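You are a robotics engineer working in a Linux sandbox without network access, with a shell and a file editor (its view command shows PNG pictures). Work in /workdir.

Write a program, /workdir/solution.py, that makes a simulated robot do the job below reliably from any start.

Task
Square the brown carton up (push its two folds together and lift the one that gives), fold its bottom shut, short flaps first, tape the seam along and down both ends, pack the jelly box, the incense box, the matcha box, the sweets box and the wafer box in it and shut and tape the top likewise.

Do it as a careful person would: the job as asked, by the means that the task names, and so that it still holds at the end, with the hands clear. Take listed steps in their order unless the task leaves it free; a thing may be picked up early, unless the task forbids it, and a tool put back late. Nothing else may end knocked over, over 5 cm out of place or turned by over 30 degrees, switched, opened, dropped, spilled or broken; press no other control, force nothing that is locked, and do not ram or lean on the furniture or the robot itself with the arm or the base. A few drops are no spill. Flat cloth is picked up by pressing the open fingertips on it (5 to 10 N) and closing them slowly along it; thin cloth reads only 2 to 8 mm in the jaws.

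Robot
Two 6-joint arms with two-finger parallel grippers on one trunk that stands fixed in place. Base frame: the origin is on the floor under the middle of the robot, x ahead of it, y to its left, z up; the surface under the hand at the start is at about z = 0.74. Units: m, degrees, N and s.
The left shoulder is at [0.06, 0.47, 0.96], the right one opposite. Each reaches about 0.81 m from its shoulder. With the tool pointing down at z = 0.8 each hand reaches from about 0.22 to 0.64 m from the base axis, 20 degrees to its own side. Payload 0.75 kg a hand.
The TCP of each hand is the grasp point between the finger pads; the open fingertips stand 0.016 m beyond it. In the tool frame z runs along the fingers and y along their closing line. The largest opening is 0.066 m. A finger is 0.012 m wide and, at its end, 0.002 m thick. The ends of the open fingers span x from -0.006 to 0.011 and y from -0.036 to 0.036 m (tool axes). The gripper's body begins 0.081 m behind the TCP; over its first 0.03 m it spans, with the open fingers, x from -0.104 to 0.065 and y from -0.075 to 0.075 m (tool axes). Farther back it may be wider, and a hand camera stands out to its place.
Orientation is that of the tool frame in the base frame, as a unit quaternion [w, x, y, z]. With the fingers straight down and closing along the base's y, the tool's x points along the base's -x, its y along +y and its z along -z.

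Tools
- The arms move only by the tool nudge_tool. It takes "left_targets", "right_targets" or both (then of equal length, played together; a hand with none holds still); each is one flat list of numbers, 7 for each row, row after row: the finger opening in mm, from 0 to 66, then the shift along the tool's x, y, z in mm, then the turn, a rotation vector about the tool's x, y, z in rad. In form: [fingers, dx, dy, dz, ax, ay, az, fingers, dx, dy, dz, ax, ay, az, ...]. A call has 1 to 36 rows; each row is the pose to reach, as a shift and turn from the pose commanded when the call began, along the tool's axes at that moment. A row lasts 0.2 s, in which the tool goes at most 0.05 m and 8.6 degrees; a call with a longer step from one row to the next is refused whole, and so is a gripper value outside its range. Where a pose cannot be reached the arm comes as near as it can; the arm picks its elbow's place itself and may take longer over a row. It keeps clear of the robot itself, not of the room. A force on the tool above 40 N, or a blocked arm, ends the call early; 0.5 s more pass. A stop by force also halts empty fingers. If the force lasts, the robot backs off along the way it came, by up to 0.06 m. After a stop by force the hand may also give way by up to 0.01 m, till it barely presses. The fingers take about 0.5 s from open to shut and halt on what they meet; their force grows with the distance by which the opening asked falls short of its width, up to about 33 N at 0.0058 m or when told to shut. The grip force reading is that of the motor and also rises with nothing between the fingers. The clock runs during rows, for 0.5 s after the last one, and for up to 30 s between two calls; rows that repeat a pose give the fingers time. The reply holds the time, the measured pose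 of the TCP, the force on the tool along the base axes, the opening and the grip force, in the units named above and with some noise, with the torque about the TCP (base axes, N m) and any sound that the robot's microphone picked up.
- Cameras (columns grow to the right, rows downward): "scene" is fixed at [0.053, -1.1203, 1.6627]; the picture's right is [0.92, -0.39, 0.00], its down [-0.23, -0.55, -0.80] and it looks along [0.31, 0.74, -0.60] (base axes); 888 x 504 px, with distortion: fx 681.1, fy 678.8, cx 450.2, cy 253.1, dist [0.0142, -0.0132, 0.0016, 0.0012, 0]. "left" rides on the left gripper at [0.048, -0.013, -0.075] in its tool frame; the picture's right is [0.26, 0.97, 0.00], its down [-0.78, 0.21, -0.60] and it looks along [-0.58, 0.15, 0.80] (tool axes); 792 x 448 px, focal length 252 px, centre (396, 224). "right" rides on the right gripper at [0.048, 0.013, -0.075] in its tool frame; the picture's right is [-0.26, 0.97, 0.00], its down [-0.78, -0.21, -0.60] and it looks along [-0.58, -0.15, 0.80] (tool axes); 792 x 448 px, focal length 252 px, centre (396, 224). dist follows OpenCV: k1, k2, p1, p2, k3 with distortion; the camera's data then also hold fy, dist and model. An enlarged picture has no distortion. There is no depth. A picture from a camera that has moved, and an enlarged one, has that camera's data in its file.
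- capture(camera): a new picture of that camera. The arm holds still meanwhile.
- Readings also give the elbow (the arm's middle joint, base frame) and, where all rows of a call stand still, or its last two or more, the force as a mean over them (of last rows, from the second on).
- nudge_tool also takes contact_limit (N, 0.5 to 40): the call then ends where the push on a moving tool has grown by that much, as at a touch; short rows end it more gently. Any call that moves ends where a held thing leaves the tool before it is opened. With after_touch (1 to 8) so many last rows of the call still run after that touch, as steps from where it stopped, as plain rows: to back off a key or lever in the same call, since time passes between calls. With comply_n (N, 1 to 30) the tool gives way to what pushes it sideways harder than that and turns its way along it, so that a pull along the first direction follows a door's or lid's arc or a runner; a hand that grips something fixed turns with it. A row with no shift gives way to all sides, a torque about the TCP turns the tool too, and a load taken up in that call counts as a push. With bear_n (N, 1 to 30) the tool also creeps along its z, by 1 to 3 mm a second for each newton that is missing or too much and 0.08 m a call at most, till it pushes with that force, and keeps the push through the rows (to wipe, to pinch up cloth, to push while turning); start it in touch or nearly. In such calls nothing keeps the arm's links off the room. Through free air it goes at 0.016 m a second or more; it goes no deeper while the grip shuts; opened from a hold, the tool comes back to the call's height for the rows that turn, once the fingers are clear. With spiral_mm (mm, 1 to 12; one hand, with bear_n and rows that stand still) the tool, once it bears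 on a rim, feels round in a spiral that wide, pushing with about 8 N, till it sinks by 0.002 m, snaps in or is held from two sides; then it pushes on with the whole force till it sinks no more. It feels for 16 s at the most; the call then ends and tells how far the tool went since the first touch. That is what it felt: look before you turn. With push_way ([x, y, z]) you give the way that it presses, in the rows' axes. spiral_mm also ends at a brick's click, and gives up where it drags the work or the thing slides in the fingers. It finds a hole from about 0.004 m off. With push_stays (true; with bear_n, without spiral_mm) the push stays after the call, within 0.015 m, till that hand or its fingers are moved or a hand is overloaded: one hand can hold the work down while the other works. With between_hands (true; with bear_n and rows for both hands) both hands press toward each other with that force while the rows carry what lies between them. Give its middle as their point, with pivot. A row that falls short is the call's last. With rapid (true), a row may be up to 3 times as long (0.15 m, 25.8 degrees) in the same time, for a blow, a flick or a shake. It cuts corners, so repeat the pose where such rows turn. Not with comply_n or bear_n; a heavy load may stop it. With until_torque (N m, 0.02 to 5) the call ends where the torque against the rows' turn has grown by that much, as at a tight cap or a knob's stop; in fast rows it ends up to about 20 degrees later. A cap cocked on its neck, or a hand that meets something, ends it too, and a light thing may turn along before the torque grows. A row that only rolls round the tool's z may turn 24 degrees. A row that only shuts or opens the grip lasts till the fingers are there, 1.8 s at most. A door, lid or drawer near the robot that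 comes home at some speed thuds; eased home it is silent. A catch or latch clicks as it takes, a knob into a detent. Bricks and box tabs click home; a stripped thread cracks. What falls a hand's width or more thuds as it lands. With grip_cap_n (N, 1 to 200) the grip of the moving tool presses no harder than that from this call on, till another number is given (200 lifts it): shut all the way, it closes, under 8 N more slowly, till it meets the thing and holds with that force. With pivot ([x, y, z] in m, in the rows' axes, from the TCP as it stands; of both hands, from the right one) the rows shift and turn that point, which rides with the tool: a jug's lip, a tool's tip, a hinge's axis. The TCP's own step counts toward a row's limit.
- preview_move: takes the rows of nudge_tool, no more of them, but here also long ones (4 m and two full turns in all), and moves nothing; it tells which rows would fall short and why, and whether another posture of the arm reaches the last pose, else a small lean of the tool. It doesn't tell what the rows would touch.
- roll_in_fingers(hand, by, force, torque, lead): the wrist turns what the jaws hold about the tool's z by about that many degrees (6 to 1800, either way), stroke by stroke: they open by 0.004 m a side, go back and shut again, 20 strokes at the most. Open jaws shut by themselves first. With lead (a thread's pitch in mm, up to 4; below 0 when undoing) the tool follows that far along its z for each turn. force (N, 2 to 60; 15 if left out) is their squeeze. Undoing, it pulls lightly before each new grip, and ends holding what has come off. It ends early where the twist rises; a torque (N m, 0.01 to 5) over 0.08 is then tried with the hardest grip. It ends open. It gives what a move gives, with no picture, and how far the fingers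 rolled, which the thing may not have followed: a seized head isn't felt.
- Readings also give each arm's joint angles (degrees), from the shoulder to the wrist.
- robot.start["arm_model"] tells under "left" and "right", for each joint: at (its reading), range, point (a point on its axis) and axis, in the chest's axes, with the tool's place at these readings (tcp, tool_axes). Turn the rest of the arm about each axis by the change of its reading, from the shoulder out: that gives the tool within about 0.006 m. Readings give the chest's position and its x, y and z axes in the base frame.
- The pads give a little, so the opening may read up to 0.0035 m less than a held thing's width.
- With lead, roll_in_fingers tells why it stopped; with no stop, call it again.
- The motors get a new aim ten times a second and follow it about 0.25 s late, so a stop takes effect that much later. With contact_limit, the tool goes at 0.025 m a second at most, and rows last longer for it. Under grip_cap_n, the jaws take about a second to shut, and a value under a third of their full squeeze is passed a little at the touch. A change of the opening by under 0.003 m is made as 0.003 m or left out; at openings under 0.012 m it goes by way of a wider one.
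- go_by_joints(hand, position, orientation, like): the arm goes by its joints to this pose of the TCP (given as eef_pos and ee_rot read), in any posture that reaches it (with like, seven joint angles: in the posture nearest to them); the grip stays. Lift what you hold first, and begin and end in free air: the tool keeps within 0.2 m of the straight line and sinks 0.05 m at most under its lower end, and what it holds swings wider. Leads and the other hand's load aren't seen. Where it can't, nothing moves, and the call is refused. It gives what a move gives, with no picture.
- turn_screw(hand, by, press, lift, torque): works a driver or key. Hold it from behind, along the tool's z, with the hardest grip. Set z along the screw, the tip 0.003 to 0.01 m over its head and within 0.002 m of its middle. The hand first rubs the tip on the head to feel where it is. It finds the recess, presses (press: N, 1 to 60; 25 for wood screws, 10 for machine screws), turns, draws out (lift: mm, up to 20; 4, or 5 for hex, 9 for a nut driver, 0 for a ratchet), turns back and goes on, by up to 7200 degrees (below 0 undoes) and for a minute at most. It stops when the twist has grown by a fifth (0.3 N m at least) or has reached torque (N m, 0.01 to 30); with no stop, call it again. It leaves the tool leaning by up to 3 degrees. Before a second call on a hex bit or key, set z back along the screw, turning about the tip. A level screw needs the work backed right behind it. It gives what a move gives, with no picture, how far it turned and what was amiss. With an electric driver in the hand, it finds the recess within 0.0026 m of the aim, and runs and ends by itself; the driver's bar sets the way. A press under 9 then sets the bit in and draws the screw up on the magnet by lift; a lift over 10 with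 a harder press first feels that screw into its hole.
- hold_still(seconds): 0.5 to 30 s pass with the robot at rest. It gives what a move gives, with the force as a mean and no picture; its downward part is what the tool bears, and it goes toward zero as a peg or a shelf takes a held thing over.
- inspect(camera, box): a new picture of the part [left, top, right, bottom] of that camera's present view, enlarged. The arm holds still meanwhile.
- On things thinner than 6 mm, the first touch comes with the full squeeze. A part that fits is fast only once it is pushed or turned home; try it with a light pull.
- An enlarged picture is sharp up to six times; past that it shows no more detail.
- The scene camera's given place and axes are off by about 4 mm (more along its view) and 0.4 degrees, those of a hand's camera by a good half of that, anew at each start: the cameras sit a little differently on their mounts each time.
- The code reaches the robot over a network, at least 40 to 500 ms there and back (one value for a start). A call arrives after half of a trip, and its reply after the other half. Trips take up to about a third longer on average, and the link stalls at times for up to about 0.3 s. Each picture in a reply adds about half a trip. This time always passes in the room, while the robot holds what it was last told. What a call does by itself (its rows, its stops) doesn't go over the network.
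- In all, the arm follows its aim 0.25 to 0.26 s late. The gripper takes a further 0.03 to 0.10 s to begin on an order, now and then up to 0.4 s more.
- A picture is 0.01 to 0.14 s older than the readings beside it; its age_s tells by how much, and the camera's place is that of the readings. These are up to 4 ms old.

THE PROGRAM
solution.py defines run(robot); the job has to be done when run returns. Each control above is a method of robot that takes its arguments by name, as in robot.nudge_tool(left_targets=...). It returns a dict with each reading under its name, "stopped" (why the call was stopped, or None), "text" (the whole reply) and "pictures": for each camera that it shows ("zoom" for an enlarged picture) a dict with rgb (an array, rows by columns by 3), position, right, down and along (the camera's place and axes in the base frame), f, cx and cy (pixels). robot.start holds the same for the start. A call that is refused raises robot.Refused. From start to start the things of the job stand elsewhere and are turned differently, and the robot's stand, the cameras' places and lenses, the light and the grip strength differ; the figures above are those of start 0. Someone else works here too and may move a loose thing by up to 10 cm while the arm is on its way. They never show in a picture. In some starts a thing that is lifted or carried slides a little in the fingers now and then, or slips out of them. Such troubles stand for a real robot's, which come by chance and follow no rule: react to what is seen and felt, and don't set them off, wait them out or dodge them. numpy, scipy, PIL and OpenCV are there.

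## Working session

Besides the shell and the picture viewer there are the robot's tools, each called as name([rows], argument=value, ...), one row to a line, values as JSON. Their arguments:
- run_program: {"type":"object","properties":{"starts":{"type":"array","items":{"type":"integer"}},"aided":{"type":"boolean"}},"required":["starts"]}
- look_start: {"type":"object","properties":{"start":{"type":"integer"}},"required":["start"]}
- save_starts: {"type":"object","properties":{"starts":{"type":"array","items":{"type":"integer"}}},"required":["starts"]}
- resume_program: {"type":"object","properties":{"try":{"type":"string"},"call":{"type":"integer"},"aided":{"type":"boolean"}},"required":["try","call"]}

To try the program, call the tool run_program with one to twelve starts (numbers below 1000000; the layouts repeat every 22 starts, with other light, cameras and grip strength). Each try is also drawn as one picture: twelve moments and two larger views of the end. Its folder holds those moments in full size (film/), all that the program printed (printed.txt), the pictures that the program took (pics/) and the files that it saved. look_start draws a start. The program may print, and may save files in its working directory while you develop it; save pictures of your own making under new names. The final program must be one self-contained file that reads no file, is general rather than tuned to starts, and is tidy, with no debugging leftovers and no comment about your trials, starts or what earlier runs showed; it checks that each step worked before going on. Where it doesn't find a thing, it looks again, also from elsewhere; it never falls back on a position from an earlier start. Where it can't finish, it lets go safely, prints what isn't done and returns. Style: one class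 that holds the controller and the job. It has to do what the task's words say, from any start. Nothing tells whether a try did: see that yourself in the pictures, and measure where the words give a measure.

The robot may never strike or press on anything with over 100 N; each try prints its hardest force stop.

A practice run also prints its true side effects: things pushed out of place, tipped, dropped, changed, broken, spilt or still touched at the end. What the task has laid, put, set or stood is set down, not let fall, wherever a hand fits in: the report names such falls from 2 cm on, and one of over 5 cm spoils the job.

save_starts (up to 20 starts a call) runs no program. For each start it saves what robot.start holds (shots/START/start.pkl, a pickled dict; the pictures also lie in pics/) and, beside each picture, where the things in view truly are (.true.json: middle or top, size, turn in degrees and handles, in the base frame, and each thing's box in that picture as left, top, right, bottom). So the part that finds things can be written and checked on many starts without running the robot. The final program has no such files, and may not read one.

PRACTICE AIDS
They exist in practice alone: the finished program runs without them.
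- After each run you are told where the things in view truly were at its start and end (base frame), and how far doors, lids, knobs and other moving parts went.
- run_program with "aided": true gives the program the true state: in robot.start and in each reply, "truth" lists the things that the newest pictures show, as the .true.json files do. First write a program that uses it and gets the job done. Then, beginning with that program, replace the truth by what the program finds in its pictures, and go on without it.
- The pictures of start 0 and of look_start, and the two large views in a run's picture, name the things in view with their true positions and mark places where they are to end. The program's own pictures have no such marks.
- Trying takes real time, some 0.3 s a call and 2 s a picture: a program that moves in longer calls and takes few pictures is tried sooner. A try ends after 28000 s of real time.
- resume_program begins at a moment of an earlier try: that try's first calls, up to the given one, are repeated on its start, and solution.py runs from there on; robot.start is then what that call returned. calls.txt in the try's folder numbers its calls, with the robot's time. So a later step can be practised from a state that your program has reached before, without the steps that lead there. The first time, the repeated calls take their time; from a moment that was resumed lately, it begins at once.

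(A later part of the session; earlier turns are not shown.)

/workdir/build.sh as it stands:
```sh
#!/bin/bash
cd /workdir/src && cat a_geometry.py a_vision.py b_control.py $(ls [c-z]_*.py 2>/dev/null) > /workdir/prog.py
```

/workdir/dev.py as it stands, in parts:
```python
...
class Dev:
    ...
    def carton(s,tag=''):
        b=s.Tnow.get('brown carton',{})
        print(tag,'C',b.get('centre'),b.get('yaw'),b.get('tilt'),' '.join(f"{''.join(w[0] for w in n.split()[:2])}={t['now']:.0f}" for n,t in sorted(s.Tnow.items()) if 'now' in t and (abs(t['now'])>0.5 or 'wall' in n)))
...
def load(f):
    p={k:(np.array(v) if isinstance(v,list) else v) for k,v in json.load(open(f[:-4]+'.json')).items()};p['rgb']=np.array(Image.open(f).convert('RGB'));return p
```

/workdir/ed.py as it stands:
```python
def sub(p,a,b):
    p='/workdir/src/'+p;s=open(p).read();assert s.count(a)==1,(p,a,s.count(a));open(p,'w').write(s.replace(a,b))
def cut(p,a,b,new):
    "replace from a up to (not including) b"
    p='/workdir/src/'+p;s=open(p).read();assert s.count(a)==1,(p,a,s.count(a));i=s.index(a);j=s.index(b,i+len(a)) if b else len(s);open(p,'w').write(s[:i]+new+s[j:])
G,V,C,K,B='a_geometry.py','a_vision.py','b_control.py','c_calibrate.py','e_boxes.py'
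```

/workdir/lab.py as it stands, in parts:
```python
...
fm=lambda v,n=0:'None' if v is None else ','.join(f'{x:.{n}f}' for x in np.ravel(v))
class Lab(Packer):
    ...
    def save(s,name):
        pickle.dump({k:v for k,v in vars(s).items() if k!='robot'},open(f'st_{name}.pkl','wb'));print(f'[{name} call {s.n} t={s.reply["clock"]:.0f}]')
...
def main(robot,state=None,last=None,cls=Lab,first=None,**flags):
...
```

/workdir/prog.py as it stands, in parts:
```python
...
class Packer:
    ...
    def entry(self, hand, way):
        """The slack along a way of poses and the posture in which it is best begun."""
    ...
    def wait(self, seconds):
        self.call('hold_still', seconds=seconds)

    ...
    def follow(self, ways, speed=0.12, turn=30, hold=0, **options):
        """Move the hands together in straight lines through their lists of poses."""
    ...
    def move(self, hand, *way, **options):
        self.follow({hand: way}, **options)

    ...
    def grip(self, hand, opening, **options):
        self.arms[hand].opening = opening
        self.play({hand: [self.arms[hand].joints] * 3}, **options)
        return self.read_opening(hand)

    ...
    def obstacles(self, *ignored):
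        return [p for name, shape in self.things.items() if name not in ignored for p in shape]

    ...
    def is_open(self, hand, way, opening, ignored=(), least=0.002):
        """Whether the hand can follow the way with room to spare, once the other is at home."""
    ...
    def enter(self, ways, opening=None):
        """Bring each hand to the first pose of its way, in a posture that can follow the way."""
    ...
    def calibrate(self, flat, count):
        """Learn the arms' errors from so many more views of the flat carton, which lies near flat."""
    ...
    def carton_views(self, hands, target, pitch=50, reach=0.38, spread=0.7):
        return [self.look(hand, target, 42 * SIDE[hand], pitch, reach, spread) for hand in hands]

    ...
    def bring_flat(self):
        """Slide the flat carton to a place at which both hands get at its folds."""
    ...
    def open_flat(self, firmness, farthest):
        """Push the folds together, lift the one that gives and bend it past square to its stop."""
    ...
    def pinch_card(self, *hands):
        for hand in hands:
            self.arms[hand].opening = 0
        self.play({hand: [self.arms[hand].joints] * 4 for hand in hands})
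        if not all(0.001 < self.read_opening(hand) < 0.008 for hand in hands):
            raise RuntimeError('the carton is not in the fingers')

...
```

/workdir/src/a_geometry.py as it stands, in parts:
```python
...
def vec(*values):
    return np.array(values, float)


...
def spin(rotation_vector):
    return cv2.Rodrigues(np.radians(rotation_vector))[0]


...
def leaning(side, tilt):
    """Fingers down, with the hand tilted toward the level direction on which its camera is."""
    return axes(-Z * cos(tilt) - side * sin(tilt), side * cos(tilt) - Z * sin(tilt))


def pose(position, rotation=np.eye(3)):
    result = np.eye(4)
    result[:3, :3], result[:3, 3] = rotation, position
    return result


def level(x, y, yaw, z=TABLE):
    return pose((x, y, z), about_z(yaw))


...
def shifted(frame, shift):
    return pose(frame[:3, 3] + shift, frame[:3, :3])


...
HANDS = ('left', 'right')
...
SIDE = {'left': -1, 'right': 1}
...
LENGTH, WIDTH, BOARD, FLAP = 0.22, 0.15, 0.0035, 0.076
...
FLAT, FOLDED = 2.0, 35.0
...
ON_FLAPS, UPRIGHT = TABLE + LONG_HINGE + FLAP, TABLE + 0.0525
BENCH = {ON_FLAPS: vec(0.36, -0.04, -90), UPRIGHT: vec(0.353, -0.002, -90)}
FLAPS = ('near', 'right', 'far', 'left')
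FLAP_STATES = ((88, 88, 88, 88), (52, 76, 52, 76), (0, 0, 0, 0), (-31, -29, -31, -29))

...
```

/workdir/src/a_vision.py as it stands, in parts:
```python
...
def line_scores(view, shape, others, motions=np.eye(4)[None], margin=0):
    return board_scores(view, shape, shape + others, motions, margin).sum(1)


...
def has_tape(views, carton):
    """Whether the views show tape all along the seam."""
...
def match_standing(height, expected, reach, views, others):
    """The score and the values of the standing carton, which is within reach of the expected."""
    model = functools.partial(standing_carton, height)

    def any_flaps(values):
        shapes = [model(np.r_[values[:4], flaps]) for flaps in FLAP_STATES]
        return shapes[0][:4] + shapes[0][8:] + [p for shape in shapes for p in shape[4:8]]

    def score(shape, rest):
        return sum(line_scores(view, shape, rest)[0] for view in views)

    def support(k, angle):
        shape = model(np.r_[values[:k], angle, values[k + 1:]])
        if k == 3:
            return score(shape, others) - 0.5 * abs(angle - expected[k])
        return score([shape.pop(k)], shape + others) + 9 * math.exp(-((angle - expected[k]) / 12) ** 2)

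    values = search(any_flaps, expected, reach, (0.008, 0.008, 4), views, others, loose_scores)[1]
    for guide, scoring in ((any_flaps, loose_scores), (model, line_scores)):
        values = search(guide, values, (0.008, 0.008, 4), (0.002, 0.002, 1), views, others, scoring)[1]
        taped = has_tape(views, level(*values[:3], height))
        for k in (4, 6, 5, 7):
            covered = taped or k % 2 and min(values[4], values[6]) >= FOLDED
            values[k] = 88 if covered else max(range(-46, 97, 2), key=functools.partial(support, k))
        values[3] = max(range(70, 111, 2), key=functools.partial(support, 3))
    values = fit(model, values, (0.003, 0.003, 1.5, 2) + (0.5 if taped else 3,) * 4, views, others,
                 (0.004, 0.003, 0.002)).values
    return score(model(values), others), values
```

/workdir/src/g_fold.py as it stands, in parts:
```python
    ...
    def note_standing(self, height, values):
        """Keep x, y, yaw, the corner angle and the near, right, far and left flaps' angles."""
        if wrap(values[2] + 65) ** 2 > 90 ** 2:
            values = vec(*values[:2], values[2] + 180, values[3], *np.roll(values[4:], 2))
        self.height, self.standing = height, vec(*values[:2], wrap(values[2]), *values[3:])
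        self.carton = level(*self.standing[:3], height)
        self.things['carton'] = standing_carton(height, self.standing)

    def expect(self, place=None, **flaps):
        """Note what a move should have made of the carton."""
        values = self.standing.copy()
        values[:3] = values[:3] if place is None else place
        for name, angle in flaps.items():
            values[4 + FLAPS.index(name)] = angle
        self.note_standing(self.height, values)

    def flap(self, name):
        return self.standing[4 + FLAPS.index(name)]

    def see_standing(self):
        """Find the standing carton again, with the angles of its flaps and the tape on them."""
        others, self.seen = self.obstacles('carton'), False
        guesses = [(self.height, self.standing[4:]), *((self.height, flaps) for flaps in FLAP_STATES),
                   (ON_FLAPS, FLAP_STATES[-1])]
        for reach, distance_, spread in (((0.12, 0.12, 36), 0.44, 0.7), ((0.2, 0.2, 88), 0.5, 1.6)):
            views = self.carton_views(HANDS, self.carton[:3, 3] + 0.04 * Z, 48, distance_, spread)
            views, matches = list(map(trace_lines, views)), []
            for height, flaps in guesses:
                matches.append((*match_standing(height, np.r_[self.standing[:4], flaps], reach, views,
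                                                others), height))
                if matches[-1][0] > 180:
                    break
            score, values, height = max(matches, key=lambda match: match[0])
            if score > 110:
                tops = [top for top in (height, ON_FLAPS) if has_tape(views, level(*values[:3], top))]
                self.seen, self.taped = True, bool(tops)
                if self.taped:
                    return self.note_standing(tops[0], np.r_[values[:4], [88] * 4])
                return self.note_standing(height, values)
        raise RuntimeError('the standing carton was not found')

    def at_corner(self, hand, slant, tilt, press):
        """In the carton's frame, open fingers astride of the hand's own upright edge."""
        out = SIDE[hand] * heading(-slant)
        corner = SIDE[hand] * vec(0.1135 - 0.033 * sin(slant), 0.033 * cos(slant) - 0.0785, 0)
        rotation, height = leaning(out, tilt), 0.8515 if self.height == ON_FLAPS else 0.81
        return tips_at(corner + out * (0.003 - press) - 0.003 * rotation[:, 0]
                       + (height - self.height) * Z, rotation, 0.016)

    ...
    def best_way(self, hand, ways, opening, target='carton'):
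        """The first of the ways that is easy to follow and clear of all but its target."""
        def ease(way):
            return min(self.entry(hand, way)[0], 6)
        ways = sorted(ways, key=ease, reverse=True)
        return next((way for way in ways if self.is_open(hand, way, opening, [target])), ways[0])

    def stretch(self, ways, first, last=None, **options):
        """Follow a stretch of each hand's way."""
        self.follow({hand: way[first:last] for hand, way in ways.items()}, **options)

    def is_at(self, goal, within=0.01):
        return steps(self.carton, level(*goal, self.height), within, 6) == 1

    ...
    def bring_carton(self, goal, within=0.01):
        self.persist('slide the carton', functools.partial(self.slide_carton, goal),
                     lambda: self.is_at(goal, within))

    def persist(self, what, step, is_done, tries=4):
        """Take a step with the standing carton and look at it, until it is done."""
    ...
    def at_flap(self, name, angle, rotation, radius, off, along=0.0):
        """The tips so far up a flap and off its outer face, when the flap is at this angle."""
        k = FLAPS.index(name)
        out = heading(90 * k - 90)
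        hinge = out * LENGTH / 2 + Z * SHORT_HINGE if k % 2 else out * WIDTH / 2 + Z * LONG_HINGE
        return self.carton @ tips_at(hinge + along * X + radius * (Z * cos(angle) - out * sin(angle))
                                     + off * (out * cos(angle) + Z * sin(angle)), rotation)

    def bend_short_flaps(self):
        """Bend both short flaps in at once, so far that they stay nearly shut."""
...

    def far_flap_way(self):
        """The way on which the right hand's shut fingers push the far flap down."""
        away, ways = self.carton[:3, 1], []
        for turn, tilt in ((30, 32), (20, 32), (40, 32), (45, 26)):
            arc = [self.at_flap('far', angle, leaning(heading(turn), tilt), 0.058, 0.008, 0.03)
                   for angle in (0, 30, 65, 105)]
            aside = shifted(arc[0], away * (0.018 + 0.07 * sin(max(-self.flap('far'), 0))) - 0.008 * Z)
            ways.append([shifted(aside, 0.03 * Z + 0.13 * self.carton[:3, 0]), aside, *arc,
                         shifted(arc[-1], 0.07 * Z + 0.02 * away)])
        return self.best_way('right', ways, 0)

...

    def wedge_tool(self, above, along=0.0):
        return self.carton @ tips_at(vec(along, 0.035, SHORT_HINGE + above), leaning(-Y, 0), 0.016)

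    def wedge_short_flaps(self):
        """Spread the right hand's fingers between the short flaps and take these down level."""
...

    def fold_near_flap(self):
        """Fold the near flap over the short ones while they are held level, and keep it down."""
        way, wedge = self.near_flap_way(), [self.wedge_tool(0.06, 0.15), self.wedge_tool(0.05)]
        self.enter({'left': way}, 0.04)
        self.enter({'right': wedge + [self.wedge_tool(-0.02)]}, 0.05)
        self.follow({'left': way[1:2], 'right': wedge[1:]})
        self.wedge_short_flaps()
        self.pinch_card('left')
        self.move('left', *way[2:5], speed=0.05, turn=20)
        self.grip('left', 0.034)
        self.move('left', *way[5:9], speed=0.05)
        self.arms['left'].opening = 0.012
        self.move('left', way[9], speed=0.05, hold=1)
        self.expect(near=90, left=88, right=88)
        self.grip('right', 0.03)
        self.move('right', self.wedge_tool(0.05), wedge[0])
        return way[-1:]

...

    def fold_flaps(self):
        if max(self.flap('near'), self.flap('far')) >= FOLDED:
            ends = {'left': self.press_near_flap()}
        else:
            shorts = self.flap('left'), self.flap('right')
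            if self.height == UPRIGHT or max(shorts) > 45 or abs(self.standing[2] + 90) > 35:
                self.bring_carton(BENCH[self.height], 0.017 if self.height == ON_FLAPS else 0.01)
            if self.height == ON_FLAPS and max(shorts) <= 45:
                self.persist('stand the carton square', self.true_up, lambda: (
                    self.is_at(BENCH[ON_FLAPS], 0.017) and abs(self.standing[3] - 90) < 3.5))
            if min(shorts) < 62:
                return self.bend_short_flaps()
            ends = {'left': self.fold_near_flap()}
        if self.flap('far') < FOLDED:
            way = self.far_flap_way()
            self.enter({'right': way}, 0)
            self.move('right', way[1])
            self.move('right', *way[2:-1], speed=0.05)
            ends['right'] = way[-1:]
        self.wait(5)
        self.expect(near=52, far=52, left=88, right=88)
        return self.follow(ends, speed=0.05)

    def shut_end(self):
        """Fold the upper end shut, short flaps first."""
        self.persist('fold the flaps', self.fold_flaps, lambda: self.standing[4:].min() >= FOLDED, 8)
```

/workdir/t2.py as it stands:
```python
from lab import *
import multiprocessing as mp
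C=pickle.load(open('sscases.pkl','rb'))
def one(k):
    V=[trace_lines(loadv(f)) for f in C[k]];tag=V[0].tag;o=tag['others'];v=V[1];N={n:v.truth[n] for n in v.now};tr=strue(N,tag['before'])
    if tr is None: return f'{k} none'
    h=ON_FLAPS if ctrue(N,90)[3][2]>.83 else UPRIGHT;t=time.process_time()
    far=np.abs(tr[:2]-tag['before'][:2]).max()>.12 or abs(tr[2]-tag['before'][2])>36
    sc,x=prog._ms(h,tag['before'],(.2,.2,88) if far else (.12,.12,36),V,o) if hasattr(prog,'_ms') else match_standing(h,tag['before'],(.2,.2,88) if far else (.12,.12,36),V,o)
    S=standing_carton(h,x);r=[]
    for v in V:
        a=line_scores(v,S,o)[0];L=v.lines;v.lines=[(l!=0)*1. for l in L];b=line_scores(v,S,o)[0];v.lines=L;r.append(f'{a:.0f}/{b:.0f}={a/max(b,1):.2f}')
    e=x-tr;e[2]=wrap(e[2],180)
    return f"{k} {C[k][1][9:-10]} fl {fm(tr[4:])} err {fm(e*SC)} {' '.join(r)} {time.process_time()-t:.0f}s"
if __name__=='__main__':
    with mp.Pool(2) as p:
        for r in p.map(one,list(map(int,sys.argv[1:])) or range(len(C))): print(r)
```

```bash
cd /workdir && cat > e1.py <<'E'
from ed import *
sub(V,'''    """The score and the values of the standing carton, which is within reach of the expected."""''','''    """The score in the poorest view and the values of the standing carton, which is within
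    reach of the expected ones."""''')
sub(V,"    return score(model(values), others), values","    return min(line_scores(view, model(values), others)[0] for view in views), values")
F='g_fold.py'
cut(F,"        others, self.seen = self.obstacles('carton'), False","    def at_corner",'''        others, self.seen, middle = self.obstacles('carton'), False, self.carton[:3, 3]
        for reach, away, spread in (((0.12, 0.12, 36), 0.44, 0.7), ((0.2, 0.2, 88), 0.5, 1.0),
                                    ((0.2, 0.2, 88), 0.5, 1.6)):
            views = list(map(trace_lines, self.carton_views(HANDS, middle + 0.04 * Z, 48, away, spread)))
            for height in dict.fromkeys((self.height, ON_FLAPS, UPRIGHT)):
                score, values = match_standing(height, self.standing, reach, views, others)
                tops = [top for top in (height, ON_FLAPS) if has_tape(views, level(*values[:3], top))]
                if score > (40 if tops else 90):
                    self.seen, self.taped = True, bool(tops)
                    if self.taped:
                        return self.note_standing(tops[0], np.r_[values[:4], [88] * 4])
                    return self.note_standing(height, values)
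            middle = (self.carton[:3, 3] + vec(*values[:2], self.height)) / 2
        raise RuntimeError('the standing carton was not found')

''')
cut(F,"    def far_flap_way(self):","    def wedge_tool",'''    def long_flap_way(self, hand):
        """The way on which a hand turns its long flap by the corner, which does not push the
        carton away, and then presses it down with the outer finger."""
        name, side, ways = LONG_FLAP[hand], SIDE[hand], []
        for tilt in (55, 65, 45):
            def at(angle, turned, off, opening=0.0):
                turn = spin(side * turned * X)
                tool = self.at_flap(name, angle, turn @ leaning(side * X, tilt), 0.058, off, side * 0.087)
                return shifted(tool, self.carton[:3, :3] @ turn @ Y * -side * opening / 2)
            held = [at(angle, angle, BOARD / 2) for angle in np.linspace(self.flap(name), 50, 4)]
            pressed = [at(angle, turned, 0.006, 0.034)
                       for angle, turned in ((50, 25), (62, 0), (80, -12), (105, -12))]
            down = at(105, -12, 0.008)
            way = [*held, *pressed, down, shifted(down, 0.07 * Z + side * 0.02 * self.carton[:3, 1])]
            ways.append([held[0] @ pose(-0.07 * Z), *way] if self.flap(name) < FOLDED else way[:-3:-1])
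        return self.best_way(hand, ways, 0.034)

''')
cut(F,"    def fold_near_flap(self):","    def shut_end",'''    def fold_long_flap(self, hand, way):
        """Fold a long flap that stands between the hand's fingers, and keep it down."""
        self.pinch_card(hand)
        self.move(hand, *way[2:5], speed=0.05, turn=20)
        self.grip(hand, 0.034)
        self.move(hand, *way[5:9], speed=0.05)
        self.arms[hand].opening = 0.012
        self.move(hand, way[9], speed=0.05, hold=1)

    def fold_over_wedge(self, way):
        """Fold the near flap over the short ones while the right hand holds them level."""
        wedge = [self.wedge_tool(0.06, 0.15), self.wedge_tool(0.05)]
        self.enter({'left': way}, 0.04)
        self.enter({'right': wedge + [self.wedge_tool(-0.02)]}, 0.05)
        self.follow({'left': way[1:2], 'right': wedge[1:]})
        self.wedge_short_flaps()
        self.fold_long_flap('left', way)
        self.grip('right', 0.03)
        self.move('right', *wedge[::-1])

    def fold_long_flaps(self):
        """Bring both long flaps down and hold them so for a while, so that they stay half shut."""
        ways = {hand: self.long_flap_way(hand) for hand in HANDS}
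        for k, hand in enumerate(sorted(HANDS, key=lambda hand: self.flap(LONG_FLAP[hand]) < FOLDED)):
            way = ways[hand]
            if self.flap(LONG_FLAP[hand]) >= FOLDED:
                self.enter({hand: way}, 0.012)
                self.move(hand, shifted(way[0], SIDE[hand] * 0.02 * self.carton[:3, 1]), way[1], speed=0.05)
            elif k == 0:
                self.fold_over_wedge(way)
            else:
                self.enter({hand: way}, 0.04)
                self.move(hand, way[1])
                self.fold_long_flap(hand, way)
            self.expect(left=88, right=88, **{LONG_FLAP[hand]: 90})
        self.wait(5)
        self.expect(near=52, far=52)
        self.follow({hand: [max(way[0], way[-1], key=lambda tool: len(way) == 2 and tool is way[0] or len(way) > 2 and tool is way[-1])] for hand, way in ways.items()}, speed=0.05)

    def fold_flaps(self):
        shorts = self.flap('left'), self.flap('right')
        if max(self.flap('near'), self.flap('far')) >= FOLDED:
            self.bring_carton(BENCH[self.height], 0.03)
        else:
            if self.height == UPRIGHT or max(shorts) > 45 or abs(self.standing[2] + 90) > 35:
                self.bring_carton(BENCH[self.height], 0.017 if self.height == ON_FLAPS else 0.01)
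            if self.height == ON_FLAPS and max(shorts) <= 45:
                self.persist('stand the carton square', self.true_up, lambda: (
                    self.is_at(BENCH[ON_FLAPS], 0.017) and abs(self.standing[3] - 90) < 3.5))
            if min(shorts) < 62:
                return self.bend_short_flaps()
        return self.fold_long_flaps()

''')
# simpler: the way of a folded flap is [above, down, above]
sub(F,"            way = [*held, *pressed, down, shifted(down, 0.07 * Z + side * 0.02 * self.carton[:3, 1])]\n            ways.append([held[0] @ pose(-0.07 * Z), *way] if self.flap(name) < FOLDED else way[:-3:-1])\n",
"""            above, outside = (shifted(down, 0.07 * Z + side * by * self.carton[:3, 1]) for by in (0.02, 0.04))
            lead = [held[0] @ pose(-0.07 * Z), *held, *pressed] if self.flap(name) < FOLDED else [outside]
            ways.append([*lead, down, above])
""")
sub(F,"                self.move(hand, shifted(way[0], SIDE[hand] * 0.02 * self.carton[:3, 1]), way[1], speed=0.05)","                self.move(hand, way[1], speed=0.05)")
cut(F,"        self.follow({hand: [max(way[0]","\n\n    def fold_flaps","        self.stretch(ways, -1, speed=0.05)")
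sub(G,"FLAP_STATES =","LONG_FLAP = {'left': 'near', 'right': 'far'}\nFLAP_STATES =")
E
python3 e1.py; ./build.sh; grep -n "FLAP_STATES" src/*.py
cat > t1.py <<'E'
from lab import *
s=Lab(None,'087_start9:stand')
for height,th0 in((ON_FLAPS,0),(UPRIGHT,-30),(UPRIGHT,-10),(ON_FLAPS,52)):
  for d in ((0,0,0),(.015,.015,6),(-.015,-.015,-6),(-.015,.015,6),(.015,-.015,-6)):
    s.note_standing(height,vec(*(BENCH[height]+d),90,th0,70,th0,70));o=[]
    for h in HANDS:
        w=s.long_flap_way(h);o.append(f'{h} ease {s.entry(h,w)[0]:.0f} tilt {np.degrees(np.arcsin(abs(w[0][:3,2]@s.carton[:3,0]))):.0f} open {s.is_open(h,w,.034,["carton"])}')
    print(round(height,2),th0,d,*o)
E
python3 t1.py
```

```text
src/a_geometry.py:273:FLAP_STATES = ((88, 88, 88, 88), (52, 76, 52, 76), (0, 0, 0, 0), (-31, -29, -31, -29))
src/a_vision.py:299:        shapes = [model(np.r_[values[:4], flaps]) for flaps in FLAP_STATES]
0.87 0 (0, 0, 0) left ease 31 tilt 55 open True right ease 30 tilt 55 open True
0.87 0 (0.015, 0.015, 6) left ease 26 tilt 55 open True right ease 35 tilt 55 open True
0.87 0 (-0.015, -0.015, -6) left ease 37 tilt 55 open True right ease 24 tilt 55 open True
0.87 0 (-0.015, 0.015, 6) left ease 22 tilt 55 open True right ease 33 tilt 55 open True
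0.87 0 (0.015, -0.015, -6) left ease 35 tilt 55 open True right ease 26 tilt 55 open True
0.79 -30 (0, 0, 0) left ease 12 tilt 55 open True right ease 26 tilt 55 open True
0.79 -30 (0.015, 0.015, 6) left ease 10 tilt 55 open True right ease 18 tilt 55 open True
0.79 -30 (-0.015, -0.015, -6) left ease 17 tilt 55 open True right ease 27 tilt 55 open True
0.79 -30 (-0.015, 0.015, 6) left ease 4 tilt 55 open True right ease 22 tilt 55 open True
0.79 -30 (0.015, -0.015, -6) left ease 21 tilt 55 open True right ease 29 tilt 55 open True
0.79 -10 (0, 0, 0) left ease 28 tilt 55 open True right ease 31 tilt 55 open True
0.79 -10 (0.015, 0.015, 6) left ease 24 tilt 55 open True right ease 32 tilt 55 open True
0.79 -10 (-0.015, -0.015, -6) left ease 27 tilt 55 open True right ease 27 tilt 55 open True
0.79 -10 (-0.015, 0.015, 6) left ease 18 tilt 55 open True right ease 34 tilt 55 open True
0.79 -10 (0.015, -0.015, -6) left ease 28 tilt 55 open True right ease 29 tilt 55 open True
0.87 52 (0, 0, 0) left ease 26 tilt 55 open True right ease 42 tilt 55 open True
0.87 52 (0.015, 0.015, 6) left ease 20 tilt 55 open True right ease 35 tilt 55 open True
0.87 52 (-0.015, -0.015, -6) left ease 32 tilt 55 open True right ease 48 tilt 55 open True
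0.87 52 (-0.015, 0.015, 6) left ease 17 tilt 55 open True right ease 38 tilt 55 open True
0.87 52 (0.015, -0.015, -6) left ease 38 tilt 55 open True right ease 46 tilt 55 open True
```

```bash
cd /workdir && cat >> lab.py <<'E'
def pick(robot,*states):
    "the saved state that this resumed try begins at"
    def off(st):
        r,t=st.split(':');R=pickle.load(open(glob.glob(f'/workdir/runs/{r}{"" if "_" in r else "_*"}/st_{t}.pkl')[0],'rb'))['reply']
        return sum(np.abs(vec(*R[h+'_joint angles'])-robot.start[h+'_joint angles']).sum() for h in HANDS)
    return min(states,key=off)
E
cat > solution.py <<'E'
import sys;sys.path.insert(0,'/workdir')
from lab import *
class T(Step):
    chunk=5
    def fold_long_flap(s,h,w): s.on=(h=='right' or s.height==UPRIGHT);super().fold_long_flap(h,w);s.on=0
def run(robot):
    st=pick(robot,'087_start9:stand','087_start13:stand','087_start10:packed');main(robot,st,'shut' if 'stand' in st else 'shut2',cls=T)
E
```

```text
(no output)
```

resume_program(try="087_start9", call=252, aided=true)

```text
start 9: the program ran to its end; ended at 868 s after 48 calls; force stops 0; side effects: none; picture: runs/090_start9/film.png
truly, at the start (base frame, m): brown carton middle [0.46, -0.246, 0.742], turned -61.0 degrees; jelly box middle [0.475, 0.129, 0.756], turned -37.0 degrees; brown carton inside top [0.421, -0.268, 0.818], turned -61.0 degrees; incense box middle [0.437, -0.024, 0.754], turned 25.0 degrees; matcha box middle [0.622, -0.152, 0.759], turned 122.0 degrees; sweets box middle [0.339, 0.096, 0.756], turned 9.0 degrees; wafer box middle [0.628, 0.107, 0.758], turned -67.0 degrees; brown carton left bottom flap middle [0.369, -0.257, 0.748], turned to 0.0 degrees (shut 90.0, open 0.0); brown carton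 front bottom flap middle [0.383, -0.289, 0.742], turned to 0.0 degrees (shut 90.0, open 0.0); brown carton left wall middle [0.443, -0.216, 0.748], turned to 2.0 degrees (shut 90.0, open 0.0); brown carton left top flap middle [0.518, -0.175, 0.748], turned to 0.0 degrees (shut 90.0, open 0.0); brown carton front top flap middle [0.538, -0.203, 0.742], turned to 0.0 degrees (shut 90.0, open 0.0); brown carton back bottom flap middle [0.455, -0.42, 0.751], turned to 0.0 degrees (shut 90.0, open 0.0); brown carton back wall middle [0.533, -0.378, 0.751], turned to 178.0 degrees (shut 90.0, open 0.0); brown carton right bottom flap middle [0.476, -0.449, 0.744], turned to -0.0 degrees (shut 90.0, open 0.0); brown carton right wall middle [0.55, -0.408, 0.744], turned to 2.0 degrees (shut 90.0, open 0.0)
truly, at the end (base frame, m): brown carton middle [0.422, -0.041, 0.866], turned 90.0 degrees; jelly box middle [0.359, 0.21, 0.756], turned 90.0 degrees; incense box middle [0.498, 0.211, 0.754], turned 90.0 degrees; matcha box middle [0.429, 0.207, 0.759], turned -91.0 degrees; sweets box middle [0.292, 0.211, 0.756], turned 90.0 degrees; wafer box middle [0.565, 0.209, 0.758], turned -90.0 degrees; brown carton left wall middle [0.345, -0.153, 0.866], turned to 89.8 degrees (shut 90.0, open 0.0); red tape gun middle [0.481, -0.605, 0.769], turned 4.0 degrees; brown carton left bottom flap middle [0.345, -0.115, 0.915], turned to 87.2 degrees (shut 90.0, open 0.0); brown carton left top flap middle [0.345, -0.153, 0.782], turned to 0.0 degrees (shut 90.0, open 0.0); brown carton right wall middle [0.345, 0.071, 0.866], turned to 89.8 degrees (shut 90.0, open 0.0); brown carton back bottom flap middle [0.299, -0.041, 0.94], turned to 52.9 degrees (shut 90.0, open 0.0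)
truly, parts that move: brown carton left bottom flap turns from 90 (shut) to 0 (open) degrees: 0 at the start, 0 to 131.9 on the way, 87.2 at the end; brown carton front bottom flap turns from 90 (shut) to 0 (open) degrees: 0 at the start, -0.7 to 90.3 on the way, 52.3 at the end; brown carton left wall turns from 90 (shut) to 0 (open) degrees: 2 at the start, 2 to 89.8 on the way, 89.8 at the end; brown carton left top flap turns from 90 (shut) to 0 (open) degrees: 0 at the start, 0 to 0 on the way, 0 at the end; brown carton front top flap turns from 90 (shut) to 0 (open) degrees: 0 at the start, -0.7 to 1 on the way, -0.7 at the end; brown carton back bottom flap turns from 90 (shut) to 0 (open) degrees: 0 at the start, -1 to 90.5 on the way, 52.9 at the end; brown carton back wall turns from 90 (shut) to 0 (open) degrees: 178 at the start, 90.2 to 178 on the way, 90.2 at the end; brown carton right bottom flap turns from 90 (shut) to 0 (open) degrees: -0 at the start, -0 to 130.4 on the way, 87.3 at the end
The carton is packed and taped. | troubles 0 cpu 15
```

resume_program(try="087_start10", call=567, aided=true)

```text
start 10: the program ran to its end; ended at 1606 s after 58 calls; force stops 0; side effects: none; picture: runs/091_start10/film.png
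truly, at the start (base frame, m): brown carton middle [0.498, -0.151, 0.742], turned -97.0 degrees; jelly box middle [0.378, 0.129, 0.756], turned 178.0 degrees; brown carton inside top [0.454, -0.146, 0.818], turned -97.0 degrees; incense box middle [0.54, 0.037, 0.754], turned -116.0 degrees; matcha box middle [0.683, 0.134, 0.759], turned -73.0 degrees; sweets box middle [0.648, 0.246, 0.756], turned 43.0 degrees; wafer box middle [0.554, 0.133, 0.758], turned 178.0 degrees; brown carton front bottom flap middle [0.41, -0.141, 0.742], turned to 0.0 degrees (shut 90.0, open 0.0); brown carton left bottom flap middle [0.418, -0.106, 0.748], turned to 0.0 degrees (shut 90.0, open 0.0); brown carton back bottom flap middle [0.392, -0.29, 0.751], turned to 0.0 degrees (shut 90.0, open 0.0); brown carton left wall middle [0.503, -0.117, 0.748], turned to 2.0 degrees (shut 90.0, open 0.0); brown carton back wall middle [0.481, -0.3, 0.751], turned to 178.0 degrees (shut 90.0, open 0.0); brown carton left top flap middle [0.587, -0.127, 0.748], turned to 0.0 degrees (shut 90.0, open 0.0); brown carton front top flap middle [0.587, -0.162, 0.742], turned to 0.0 degrees (shut 90.0, open 0.0); brown carton back top flap middle [0.569, -0.311, 0.751], turned to 0.0 degrees (shut 90.0, open 0.0)
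truly, at the end (base frame, m): brown carton middle [0.273, -0.001, 0.792], turned 86.0 degrees; red tape gun middle [0.609, -0.507, 0.769], turned 2.0 degrees; brown carton left wall middle [0.342, -0.117, 0.792], turned to 88.2 degrees (shut 90.0, open 0.0); brown carton left top flap middle [0.343, -0.078, 0.84], turned to 88.4 degrees (shut 90.0, open 0.0)
truly, parts that move: brown carton front bottom flap turns from 90 (shut) to 0 (open) degrees: 0 at the start, -0.1 to 90.3 on the way, 90 at the end; brown carton left bottom flap turns from 90 (shut) to 0 (open) degrees: 0 at the start, 0 to 132.1 on the way, 89.7 at the end; brown carton back bottom flap turns from 90 (shut) to 0 (open) degrees: 0 at the start, -0.6 to 90.4 on the way, 90 at the end; brown carton left wall turns from 90 (shut) to 0 (open) degrees: 2 at the start, 2 to 135 on the way, 88.2 at the end; brown carton back wall turns from 90 (shut) to 0 (open) degrees: 178 at the start, 45 to 178 on the way, 91.8 at the end; brown carton left top flap turns from 90 (shut) to 0 (open) degrees: 0 at the start, 0 to 131.8 on the way, 88.4 at the end; brown carton front top flap turns from 90 (shut) to 0 (open) degrees: 0 at the start, -60.1 to 90.6 on the way, 53 at the end; brown carton back top flap turns from 90 (shut) to 0 (open) degrees: 0 at the start, -60 to 90.3 on the way, 52.1 at the end
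The carton is packed and taped. | troubles 0 cpu 14
```

```bash
cd /workdir && cut -c1-170 runs/090*/log.txt runs/091*/log.txt
```

```text
#262 true 350,-38,-88,88,-1,78,0,76 err 6,0,0,1,1,0,-1,2 score 213  
#274 wedge_short_flaps mid 350,-38,866 yaw 92.9 -v tilt 0 w 89 lb=94 rb=92
 284 l tip -82,-15,61 F 2,3,8 o12 r tip 86,80,110 F 5,-6,0 o2 | mid 352,-39,866 yaw 92.4 -v tilt 0 w 89 bb=90 lb=90 rb=90
 285 l tip -82,-16,61 F 3,3,8 o12 r tip 86,64,108 F -3,12,0 o3 | mid 350,-40,866 yaw 92.3 -v tilt 0 w 89 bb=90 fb=14 lb=90 rb=90
 286 l tip -82,-16,61 F 3,2,7 o12 r tip 87,47,102 F -3,12,0 o3 | mid 350,-40,866 yaw 92.1 -v tilt 0 w 89 bb=90 fb=30 lb=90 rb=90
 287 l tip -82,-16,61 F 2,2,7 o12 r tip 87,34,92 F -1,3,5 o3 | mid 350,-40,866 yaw 92.0 -v tilt 0 w 89 bb=90 fb=46 lb=90 rb=90
 288 l tip -82,-16,61 F 3,2,8 o12 r tip 86,33,93 F -1,2,5 o34 | mid 346,-41,866 yaw 90.0 -v tilt 0 w 90 bb=90 fb=30 lb=90 rb=90
 289 l tip -82,-16,61 F 2,2,8 o12 r tip 86,24,91 F 2,-5,3 o35 | mid 345,-41,866 yaw 90.3 -v tilt 0 w 90 bb=90 fb=33 lb=90 rb=90
 290 l tip -82,-16,61 F 1,1,8 o12 r tip 86,16,91 F 3,-6,5 o35 | mid 344,-41,866 yaw 90.0 -v tilt 0 w 90 bb=90 fb=47 lb=90 rb=90
 291 l tip -82,-16,61 F 1,2,6 o12 r tip 81,6,63 F 0,3,18 o33 | mid 344,-41,866 yaw 90.1 -v tilt 0 w 90 bb=90 fb=90 lb=90 rb=90
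 292 l tip -82,-16,61 F 2,2,7 o12 r tip 80,21,61 F 1,-8,14 o12 | mid 344,-41,866 yaw 90.0 -v tilt 0 w 90 bb=90 fb=90 lb=90 rb=90
#298 true 345,-41,-90,90,53,87,52,87 err 5,0,0,0,-0,-0,0,1 score 198  
[shut call 298 t=848]
The carton is packed and taped.
#578 true 351,-7,-92,92,-32,78,-32,67 err 2,1,0,0,2,1,-1,0 score 208  
#591 wedge_short_flaps mid 352,-4,792 yaw 88.0 +v tilt 0 w 88 bb=90 bt=-32 fb=90 ft=-32 lb=90 lt=102 rt=89
 592 l tip -83,-104,99 F -4,-3,6 o2 r tip -0,36,28 F -1,1,4 o59 | mid 352,-4,792 yaw 87.9 +v tilt 0 w 88 bb=90 bt=-32 fb=90 ft=-29 lb=90 lt=103 rt=90
 593 l tip -84,-88,105 F -6,-9,3 o2 r tip -1,36,28 F 0,1,3 o59 | mid 352,-4,792 yaw 87.8 +v tilt 0 w 88 bb=90 bt=-32 fb=90 ft=-12 lb=90 lt=103 rt=90
 594 l tip -85,-69,105 F -6,-11,4 o2 r tip -1,35,27 F 1,0,4 o60 | mid 351,-4,792 yaw 87.7 +v tilt 0 w 88 bb=90 bt=-32 fb=90 ft=8 lb=90 lt=104 rt=91
 595 l tip -85,-52,100 F -4,-10,2 o2 r tip -1,36,27 F 2,0,2 o60 | mid 352,-4,793 yaw 87.2 +v tilt 0 w 88 bb=90 bt=-32 fb=90 ft=26 lb=90 lt=104 rt=91
 596 l tip -85,-37,90 F -4,-11,4 o2 r tip -0,36,26 F 2,-0,3 o60 | mid 352,-4,792 yaw 87.2 +v tilt 0 w 88 bb=90 bt=-32 fb=90 ft=44 lb=90 lt=104 rt=92
 597 l tip -85,-34,88 F -6,-12,4 o2 r tip -0,36,26 F 2,0,1 o60 | mid 352,-4,792 yaw 86.9 +v tilt 0 w 88 bb=90 bt=-32 fb=90 ft=48 lb=90 lt=104 rt=92
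 598 l tip -85,-34,88 F -3,-9,2 o35 r tip -0,36,26 F 3,-1,2 o60 | mid 352,-4,792 yaw 86.8 +v tilt 0 w 88 bb=90 bt=-32 fb=90 ft=35 lb=90 lt=105 rt=92
 599 l tip -84,-22,86 F 2,6,0 o35 r tip 0,36,25 F 2,-1,2 o60 | mid 352,-4,792 yaw 86.9 +v tilt 0 w 88 bb=90 bt=-32 fb=90 ft=44 lb=90 lt=105 rt=92
 600 l tip -83,-14,83 F 3,5,-2 o35 r tip 1,36,25 F 3,-0,2 o60 | mid 352,-4,792 yaw 86.9 +v tilt 0 w 88 bb=90 bt=-32 fb=90 ft=61 lb=90 lt=105 rt=92
 601 l tip -80,4,63 F -7,-9,21 o34 r tip 1,36,25 F 3,-0,1 o60 | mid 353,-4,792 yaw 86.8 +v tilt 0 w 88 bb=90 bt=-32 fb=90 ft=91 lb=90 lt=105 rt=93
 602 l tip -80,-9,61 F 5,8,5 o12 r tip 1,36,24 F 3,-0,1 o60 | mid 353,-4,792 yaw 86.7 +v tilt 0 w 88 bb=90 bt=-32 fb=90 ft=91 lb=90 lt=106 rt=93
 607 l tip -80,-11,61 F 3,3,8 o12 r tip 86,107,99 F 4,-5,5 o2 | mid 353,-4,792 yaw 86.7 +v tilt 0 w 88 bt=-33 fb=90 ft=90 lt=90 rb=90 rt=90
 608 l tip -80,-11,61 F 2,3,8 o12 r tip 86,91,106 F -4,14,-2 o2 | mid 353,-4,792 yaw 86.7 +v tilt 0 w 88 bt=-14 fb=90 ft=90 lt=90 rb=90 rt=90
 609 l tip -80,-11,61 F 1,3,8 o12 r tip 86,72,107 F -4,10,-2 o2 | mid 353,-4,792 yaw 86.8 +v tilt 0 w 88 bt=5 fb=90 ft=90 lt=90 rb=90 rt=90
 610 l tip -80,-11,61 F 3,1,8 o12 r tip 85,53,102 F -6,10,-3 o2 | mid 353,-5,792 yaw 87.0 +v tilt 0 w 88 bt=25 fb=90 ft=90 lt=90 rb=90 rt=90
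 611 l tip -80,-11,61 F 2,2,9 o12 r tip 85,37,92 F -2,3,6 o2 | mid 353,-4,792 yaw 86.9 +v tilt 0 w 88 bt=44 ft=90 lb=90 lt=90 rb=90 rt=90
 612 l tip -80,-12,61 F 2,2,8 o12 r tip 85,34,89 F -4,4,6 o2 | mid 352,-5,792 yaw 86.6 +v tilt 0 w 88 bt=48 ft=90 lb=90 lt=90 rb=90 rt=90
 613 l tip -80,-12,61 F 2,2,8 o12 r tip 86,34,89 F -3,3,6 o34 | mid 352,-5,792 yaw 86.3 +v tilt 0 w 88 bt=34 ft=90 lb=90 lt=90 rb=90 rt=90
 614 l tip -80,-12,61 F 1,0,9 o12 r tip 86,25,89 F 0,3,-5 o34 | mid 351,-5,792 yaw 85.8 +v tilt 0 w 88 bt=38 ft=90 lb=90 lt=90 rb=90 rt=90
 615 l tip -80,-12,61 F 1,1,8 o12 r tip 86,18,89 F 5,-4,7 o34 | mid 350,-5,792 yaw 85.5 +v tilt 0 w 88 bt=51 ft=90 lb=90 lt=90 rb=90 rt=90
 616 l tip -80,-12,61 F 2,1,8 o12 r tip 81,7,62 F -0,0,18 o33 | mid 350,-5,792 yaw 85.5 +v tilt 0 w 88 bt=90 ft=90 lb=90 lt=90 rb=90 rt=90
 617 l tip -80,-12,61 F 1,0,7 o12 r tip 79,22,60 F 5,-9,16 o12 | mid 350,-5,792 yaw 85.5 +v tilt 0 w 88 bt=90 ft=90 lb=90 lt=90 rb=90 rt=90
#623 true 350,-5,-94,92,53,88,52,88 err 1,2,0,0,0,0,-0,1 score 170  
[shut2 call 623 t=1592]
The carton is packed and taped.
```

```bash
cd /workdir; cat src/f_square.py; grep -A22 "parked call" runs/087_start3/log.txt | cut -c1-200
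```

```text
    # ------------------------------------------------------------ squaring the carton up

    def note_lying(self, values):
        self.lying = values
        self.things['carton'] = lying_carton(values)

    def carton_views(self, hands, target, pitch=50, reach=0.38, spread=0.7):
        return [self.look(hand, target, 42 * SIDE[hand], pitch, reach, spread) for hand in hands]

    def see_lying(self, hands, corners):
        """Find the lying carton again, and how far it is open."""
        others = self.obstacles('carton')
        for reach, spread in (((0.05, 0.05, 20), 0.7), ((0.15, 0.15, 60), 2.0)):
            views = self.carton_views(hands, lying(*self.lying)[:3, 3], 58, 0.4, spread)
            options = []
            for corner in corners:
                _, guess = search(lying_carton, vec(*self.lying[:3], corner), reach, (0.012, 0.012, 5),
                                  views, others)
                options.append(search(lying_carton, guess, (0.012, 0.012, 5), (0.004, 0.004, 1.6),
                                      views, others))
            score, guess = max(options, key=lambda option: option[0])
            found = fit(lying_carton, guess, (0.008, 0.008, 3, 8 if guess[3] > FLAT else 0.01), views,
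                        others, (0.012, 0.008, 0.005, 0.003, 0.002))
            if score > 0.25 * len(views) and found.share > 0.5:
                return self.note_lying(found.values)
        raise RuntimeError('the lying carton was not found')

    def drag_flat(self, goal, press):
        """Slide the flat carton toward x, y, yaw under the open fingers of the right hand.

        It only turns while it slides, so small circles lengthen the way where that is needed.
        """
        spot = vec(0.085, 0, 2 * BOARD)
        start, end = (apply(level(*values[:3]), spot) for values in (self.lying, goal))
        turn = wrap(goal[2] - self.lying[2])
        loops = max(0, math.ceil((abs(turn) * 0.007 - norm(end - start)) / 0.09))
        points = list(np.linspace(start, end, 6))
        points += [end + 0.015 * (heading(angle) - X) for angle in range(45, 360 * loops + 1, 45)]
        lengths = np.cumsum([0] + [norm(b - a) + 1e-4 for a, b in zip(points, points[1:])])
        ways = []
        for facing in range(0, 360, 45):
            way = [tips_at(point - press * Z, leaning(heading(facing + turn * length / lengths[-1]), 0),
                           0.016) for point, length in zip(points, lengths)]
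            ways.append([shifted(way[0], 0.06 * Z), *way, shifted(way[-1], 0.06 * Z)])
        way = max(ways, key=lambda way: min(self.entry('right', way[:7] + way[-2:])[0], 10)
                  + way[1][0, 0] + way[-1][0, 0])
        self.enter({'right': way}, WIDE)
        self.move('right', way[1], speed=0.06)
        self.move('right', *way[2:], speed=0.08)
        self.note_lying(vec(*goal, FLAT))

    @staticmethod
    def anchor_way(flat):
        """The left hand's way to where its shut fingers stand on the table behind the near fold."""
        frame = level(*flat[:3])
        tool = frame @ tips_at(vec(-0.12, 0, 0.002), axes(X * sin(48) - Z * cos(48), -Y), 0.016)
        return [shifted(tool, frame[:3, :3] @ by) for by in (vec(-0.05, 0, 0.1), vec(-0.008, 0, 0.015))] + [tool]

    @staticmethod
    def pusher(flat, corner, ahead, above=0.0):
        """The right hand with its tips at the far fold, or so far ahead, at this corner angle."""
        tips = vec(0.1135 + WIDTH * cos(corner) - ahead, 0, 0.0074 + 0.144 * sin(corner) + above)
        return level(*flat[:3]) @ tips_at(tips, leaning(X, 25), 0.016)

    def bring_flat(self):
        """Slide the flat carton to a place at which both hands get at its folds."""
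        goals = [vec(x, y, yaw) for x in (0.41, 0.43, 0.395) for yaw in (-90, -80, -100)
                 for y in (-0.15, -0.135, -0.122)]
        rooms = [self.room_at_fold(goal) for goal in goals]
        goal = goals[int(np.argmax(np.minimum(rooms, 0.02)))]
        press = 0.003
        for _ in range(8):
            miss = self.lying[:3] - goal
            if norm(miss[:2]) < 0.01 and abs(wrap(miss[2])) < 4:
                return
            before = self.lying
            try:
                self.drag_flat(goal - (0.02 if abs(wrap(miss[2])) > 35 else 0) * X, press)
            except RuntimeError as trouble:
                self.recover(trouble)
                press -= 0.004
            self.see_lying(['right'], [FLAT])
            if norm(((self.lying - before) * (1, 1, 0.002, 0))) < 0.3 * norm(miss * (1, 1, 0.002)):
                press += 0.002
        raise RuntimeError('the flat carton does not slide')

    def room_at_fold(self, flat):
        tool = self.pusher(flat, 0, -0.017)
        return distance(apply(tool, np.concatenate(hand_hulls('right', WIDE))), self.obstacles('carton'))

    def open_flat(self, firmness, farthest):
        """Push the folds together, lift the one that gives and bend it past square to its stop."""
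        flat, corner = self.lying, max(self.lying[3] - FLAT, 0)
        anchor, near = self.anchor_way(flat), self.pusher(flat, corner, -0.015)
        lift = [self.pusher(flat, angle, firmness) for angle in (corner, 5, 10, 20, 30, 45, 60, 75, 86)
                if angle >= corner]
        bend = [self.pusher(flat, angle, np.interp(angle, (115, 130, 165), (0.018, 0.015, -0.002)), -0.002)
                for angle in (100, 115, 130, farthest)]
        bend += [self.pusher(flat, angle, -0.002, -0.002) for angle in (135, 120)]
        away = [self.pusher(flat, 110, -0.002, 0.05), self.pusher(flat, 90, -0.05, 0.09)]
        push = [shifted(near, 0.1 * Z), shifted(near, 0.015 * Z), near]
        self.enter({'left': anchor}, 0)
        self.enter({'right': push + lift + bend + away}, WIDE)
        self.follow({'left': anchor[1:2], 'right': push[1:2]})
        self.follow({'left': anchor[2:], 'right': push[2:]}, speed=0.03, hold=1)
        self.move('right', lift[0], speed=0.03)
        self.move('right', *lift[1:], speed=0.05)
        self.move('left', shifted(anchor[2], 0.02 * Z - 0.05 * heading(flat[2])),
                  shifted(anchor[0], 0.1 * Z - 0.06 * heading(flat[2])))
        self.note_lying(vec(*flat[:3], 90))
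        with contextlib.suppress(RuntimeError):
            self.move('right', *bend[:4], speed=0.05, hold=20)
        self.move('right', *bend[4:], *away, speed=0.08)

    def square_up(self):
        for firmness, farthest in ((0.023, 145), (0.028, 152), (0.02, 158), (0.032, 165), (0.025, 150)):
            if abs(self.lying[3] - 90) < 9:
                return
            try:
                if self.lying[3] < 10:
                    self.bring_flat()
                    if len(self.flats) < 2:
                        self.calibrate(self.lying, 5)
                self.open_flat(firmness, farthest)
            except RuntimeError as trouble:
                self.recover(trouble)
            self.see_lying(HANDS, CORNERS)
        if abs(self.lying[3] - 90) >= 9:
            raise TimeoutError('the carton does not stay square')

    def stand_way(self):
        """The right hand's way that pinches the lying tube's upper wall and stands it on the bench."""
        start, ways = lying(*self.lying), []
        pinch = heading(self.lying[3]) * WIDTH / 2 + vec(0, BOARD / 2, LONG_HINGE)
        for turn, side in itertools.product((180, -180), (X, -X)):
            grips = [pose(pinch + back * Z, axes(-Z * cos(dip) - Y * sin(dip), side))
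                     for dip, back in ((28, 0.108), (28, 0.05), (25, 0.005), (3, 0))]
            goal = BENCH[ON_FLAPS] + (-0.01, 0, turn)
            frames = [shifted(start, 0.03 * Z)]
            frames += [pose((0.41, -0.15, 0.9), about_y(pitch) @ axes(-X, -Y)) for pitch in range(0, 90, 15)]
            frames += [level(*place, 0.9) for place in np.linspace((0.41, -0.15, -90), goal, 7)]
            frames += [level(*goal, ON_FLAPS - 0.001), level(*goal, ON_FLAPS + 0.1)]
            ways.append([start @ grip for grip in grips] + [frame @ grips[-1] for frame in frames])
        return max(ways, key=lambda way: self.entry('right', way)[0])

    def pinch_card(self, *hands):
        for hand in hands:
            self.arms[hand].opening = 0
        self.play({hand: [self.arms[hand].joints] * 4 for hand in hands})
        if not all(0.001 < self.read_opening(hand) < 0.008 for hand in hands):
            raise RuntimeError('the carton is not in the fingers')

    def stand_up(self):
        """Stand the lying tube up, its bottom upward."""
        way = self.stand_way()
        self.go_home('left')
        self.enter({'right': way}, WIDE)
        self.move('right', *way[1:4], speed=0.08)
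        self.pinch_card('right')
        self.move('right', *way[4:-2], speed=0.09)
        self.move('right', way[-2], speed=0.05)
        self.grip('right', 0.03)
        self.move('right', way[-1])
        self.note_standing(ON_FLAPS, vec(*BENCH[ON_FLAPS], 90, 0, 0, 0, 0))

    def set_up_carton(self):
        """Square the carton up and stand it up, from wherever it gets to."""
        for _ in range(4):
            self.square_up()
            before = self.lying
            try:
                self.stand_up()
                return self.see_standing()
            except RuntimeError as trouble:
                self.recover(trouble)
            try:
                self.note_lying(before)
                self.see_lying(HANDS, CORNERS)
            except RuntimeError:
                self.note_standing(ON_FLAPS, vec(0.39, -0.1, -90, 90, 0, 0, 0, 0))
                return self.see_standing()
        raise TimeoutError('the carton could not be stood up')
[parked call 205 t=541]
#211 see_lying 390,-161,-80,2 | root 388,-157 yaw -79.6 +n tilt 0 w 2 
#216 see_lying 410,-151,-90,2 | root 408,-148 yaw -89.4 +n tilt 0 w 2 
#246 calibrate 410.6,-150.2,-89.9,2.0 | root 408,-148 yaw -89.4 +n tilt 0 w 2 
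   !253 stopped in row 18 (right hand): the force on the tool passed its limit at 40 N (the readings are from after the stop); the commanded pose is now the measured one
     q 4,10,117,24,52,-104 F4,0,4
Trouble: a move was cut short: stopped in row 18 (right hand): the force on the tool passed its limit at 40 N (the readings are from after the stop); the commanded pose is now the measured one
#261 see_lying 417,-125,-89,2 | root 415,-123 yaw -88.7 +n tilt 0 w 2 
#266 see_lying 412,-147,-90,2 | root 409,-144 yaw -89.3 +n tilt 0 w 2 
#279 see_lying 413,-116,-90,2 | root 409,-114 yaw -89.7 +n tilt 0 w 2 
#284 see_lying 409,-145,-90,2 | root 406,-143 yaw -89.3 +n tilt 0 w 2 
#298 see_lying 410,-126,-90,2 | root 406,-125 yaw -89.2 +n tilt 0 w 2 
#303 see_lying 410,-147,-90,2 | root 407,-144 yaw -89.3 +n tilt 0 w 2 
#317 see_lying 410,-111,-90,2 | root 406,-109 yaw -89.3 +n tilt 0 w 2 
#322 see_lying 410,-145,-90,2 | root 407,-143 yaw -89.5 +n tilt 0 w 2 
#335 see_lying 411,-119,-90,2 | root 407,-117 yaw -89.7 +n tilt 0 w 2 
Trouble: the carton does not stay square
Not done: squaring the carton up, folding the bottom shut, taping the bottom, turning the carton over, packing the boxes, folding the top shut, taping the top
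```

```bash
cd /workdir && cat > solution.py <<'E'
import sys;sys.path.insert(0,'/workdir')
from lab import *
class T(Step):
    chunk=3
    def follow(s,ways,**k):
        if len(ways)==2 and k.get('hold')==1: s.on=1
        return super().follow(ways,**k)
    def square_up(s):
        s.bring_flat();s.calibrate(s.lying,5);s.save('flat')
        for h in HANDS: print(h,fm(s.arms[h].errors*np.r_[[1]*9,[1000]*3,1,1,1,[1000]*3],1))
        s.open_flat(.023,145);raise TimeoutError('x')
    def recover(s,t): s.on=0;super().recover(t);raise TimeoutError('x')
    def clear_away(s): pass
def run(robot):
    main(robot,pick(robot,'087_start3:parked','087_start4:parked'),'stand',cls=T)
E
```

```text
(no output)
```

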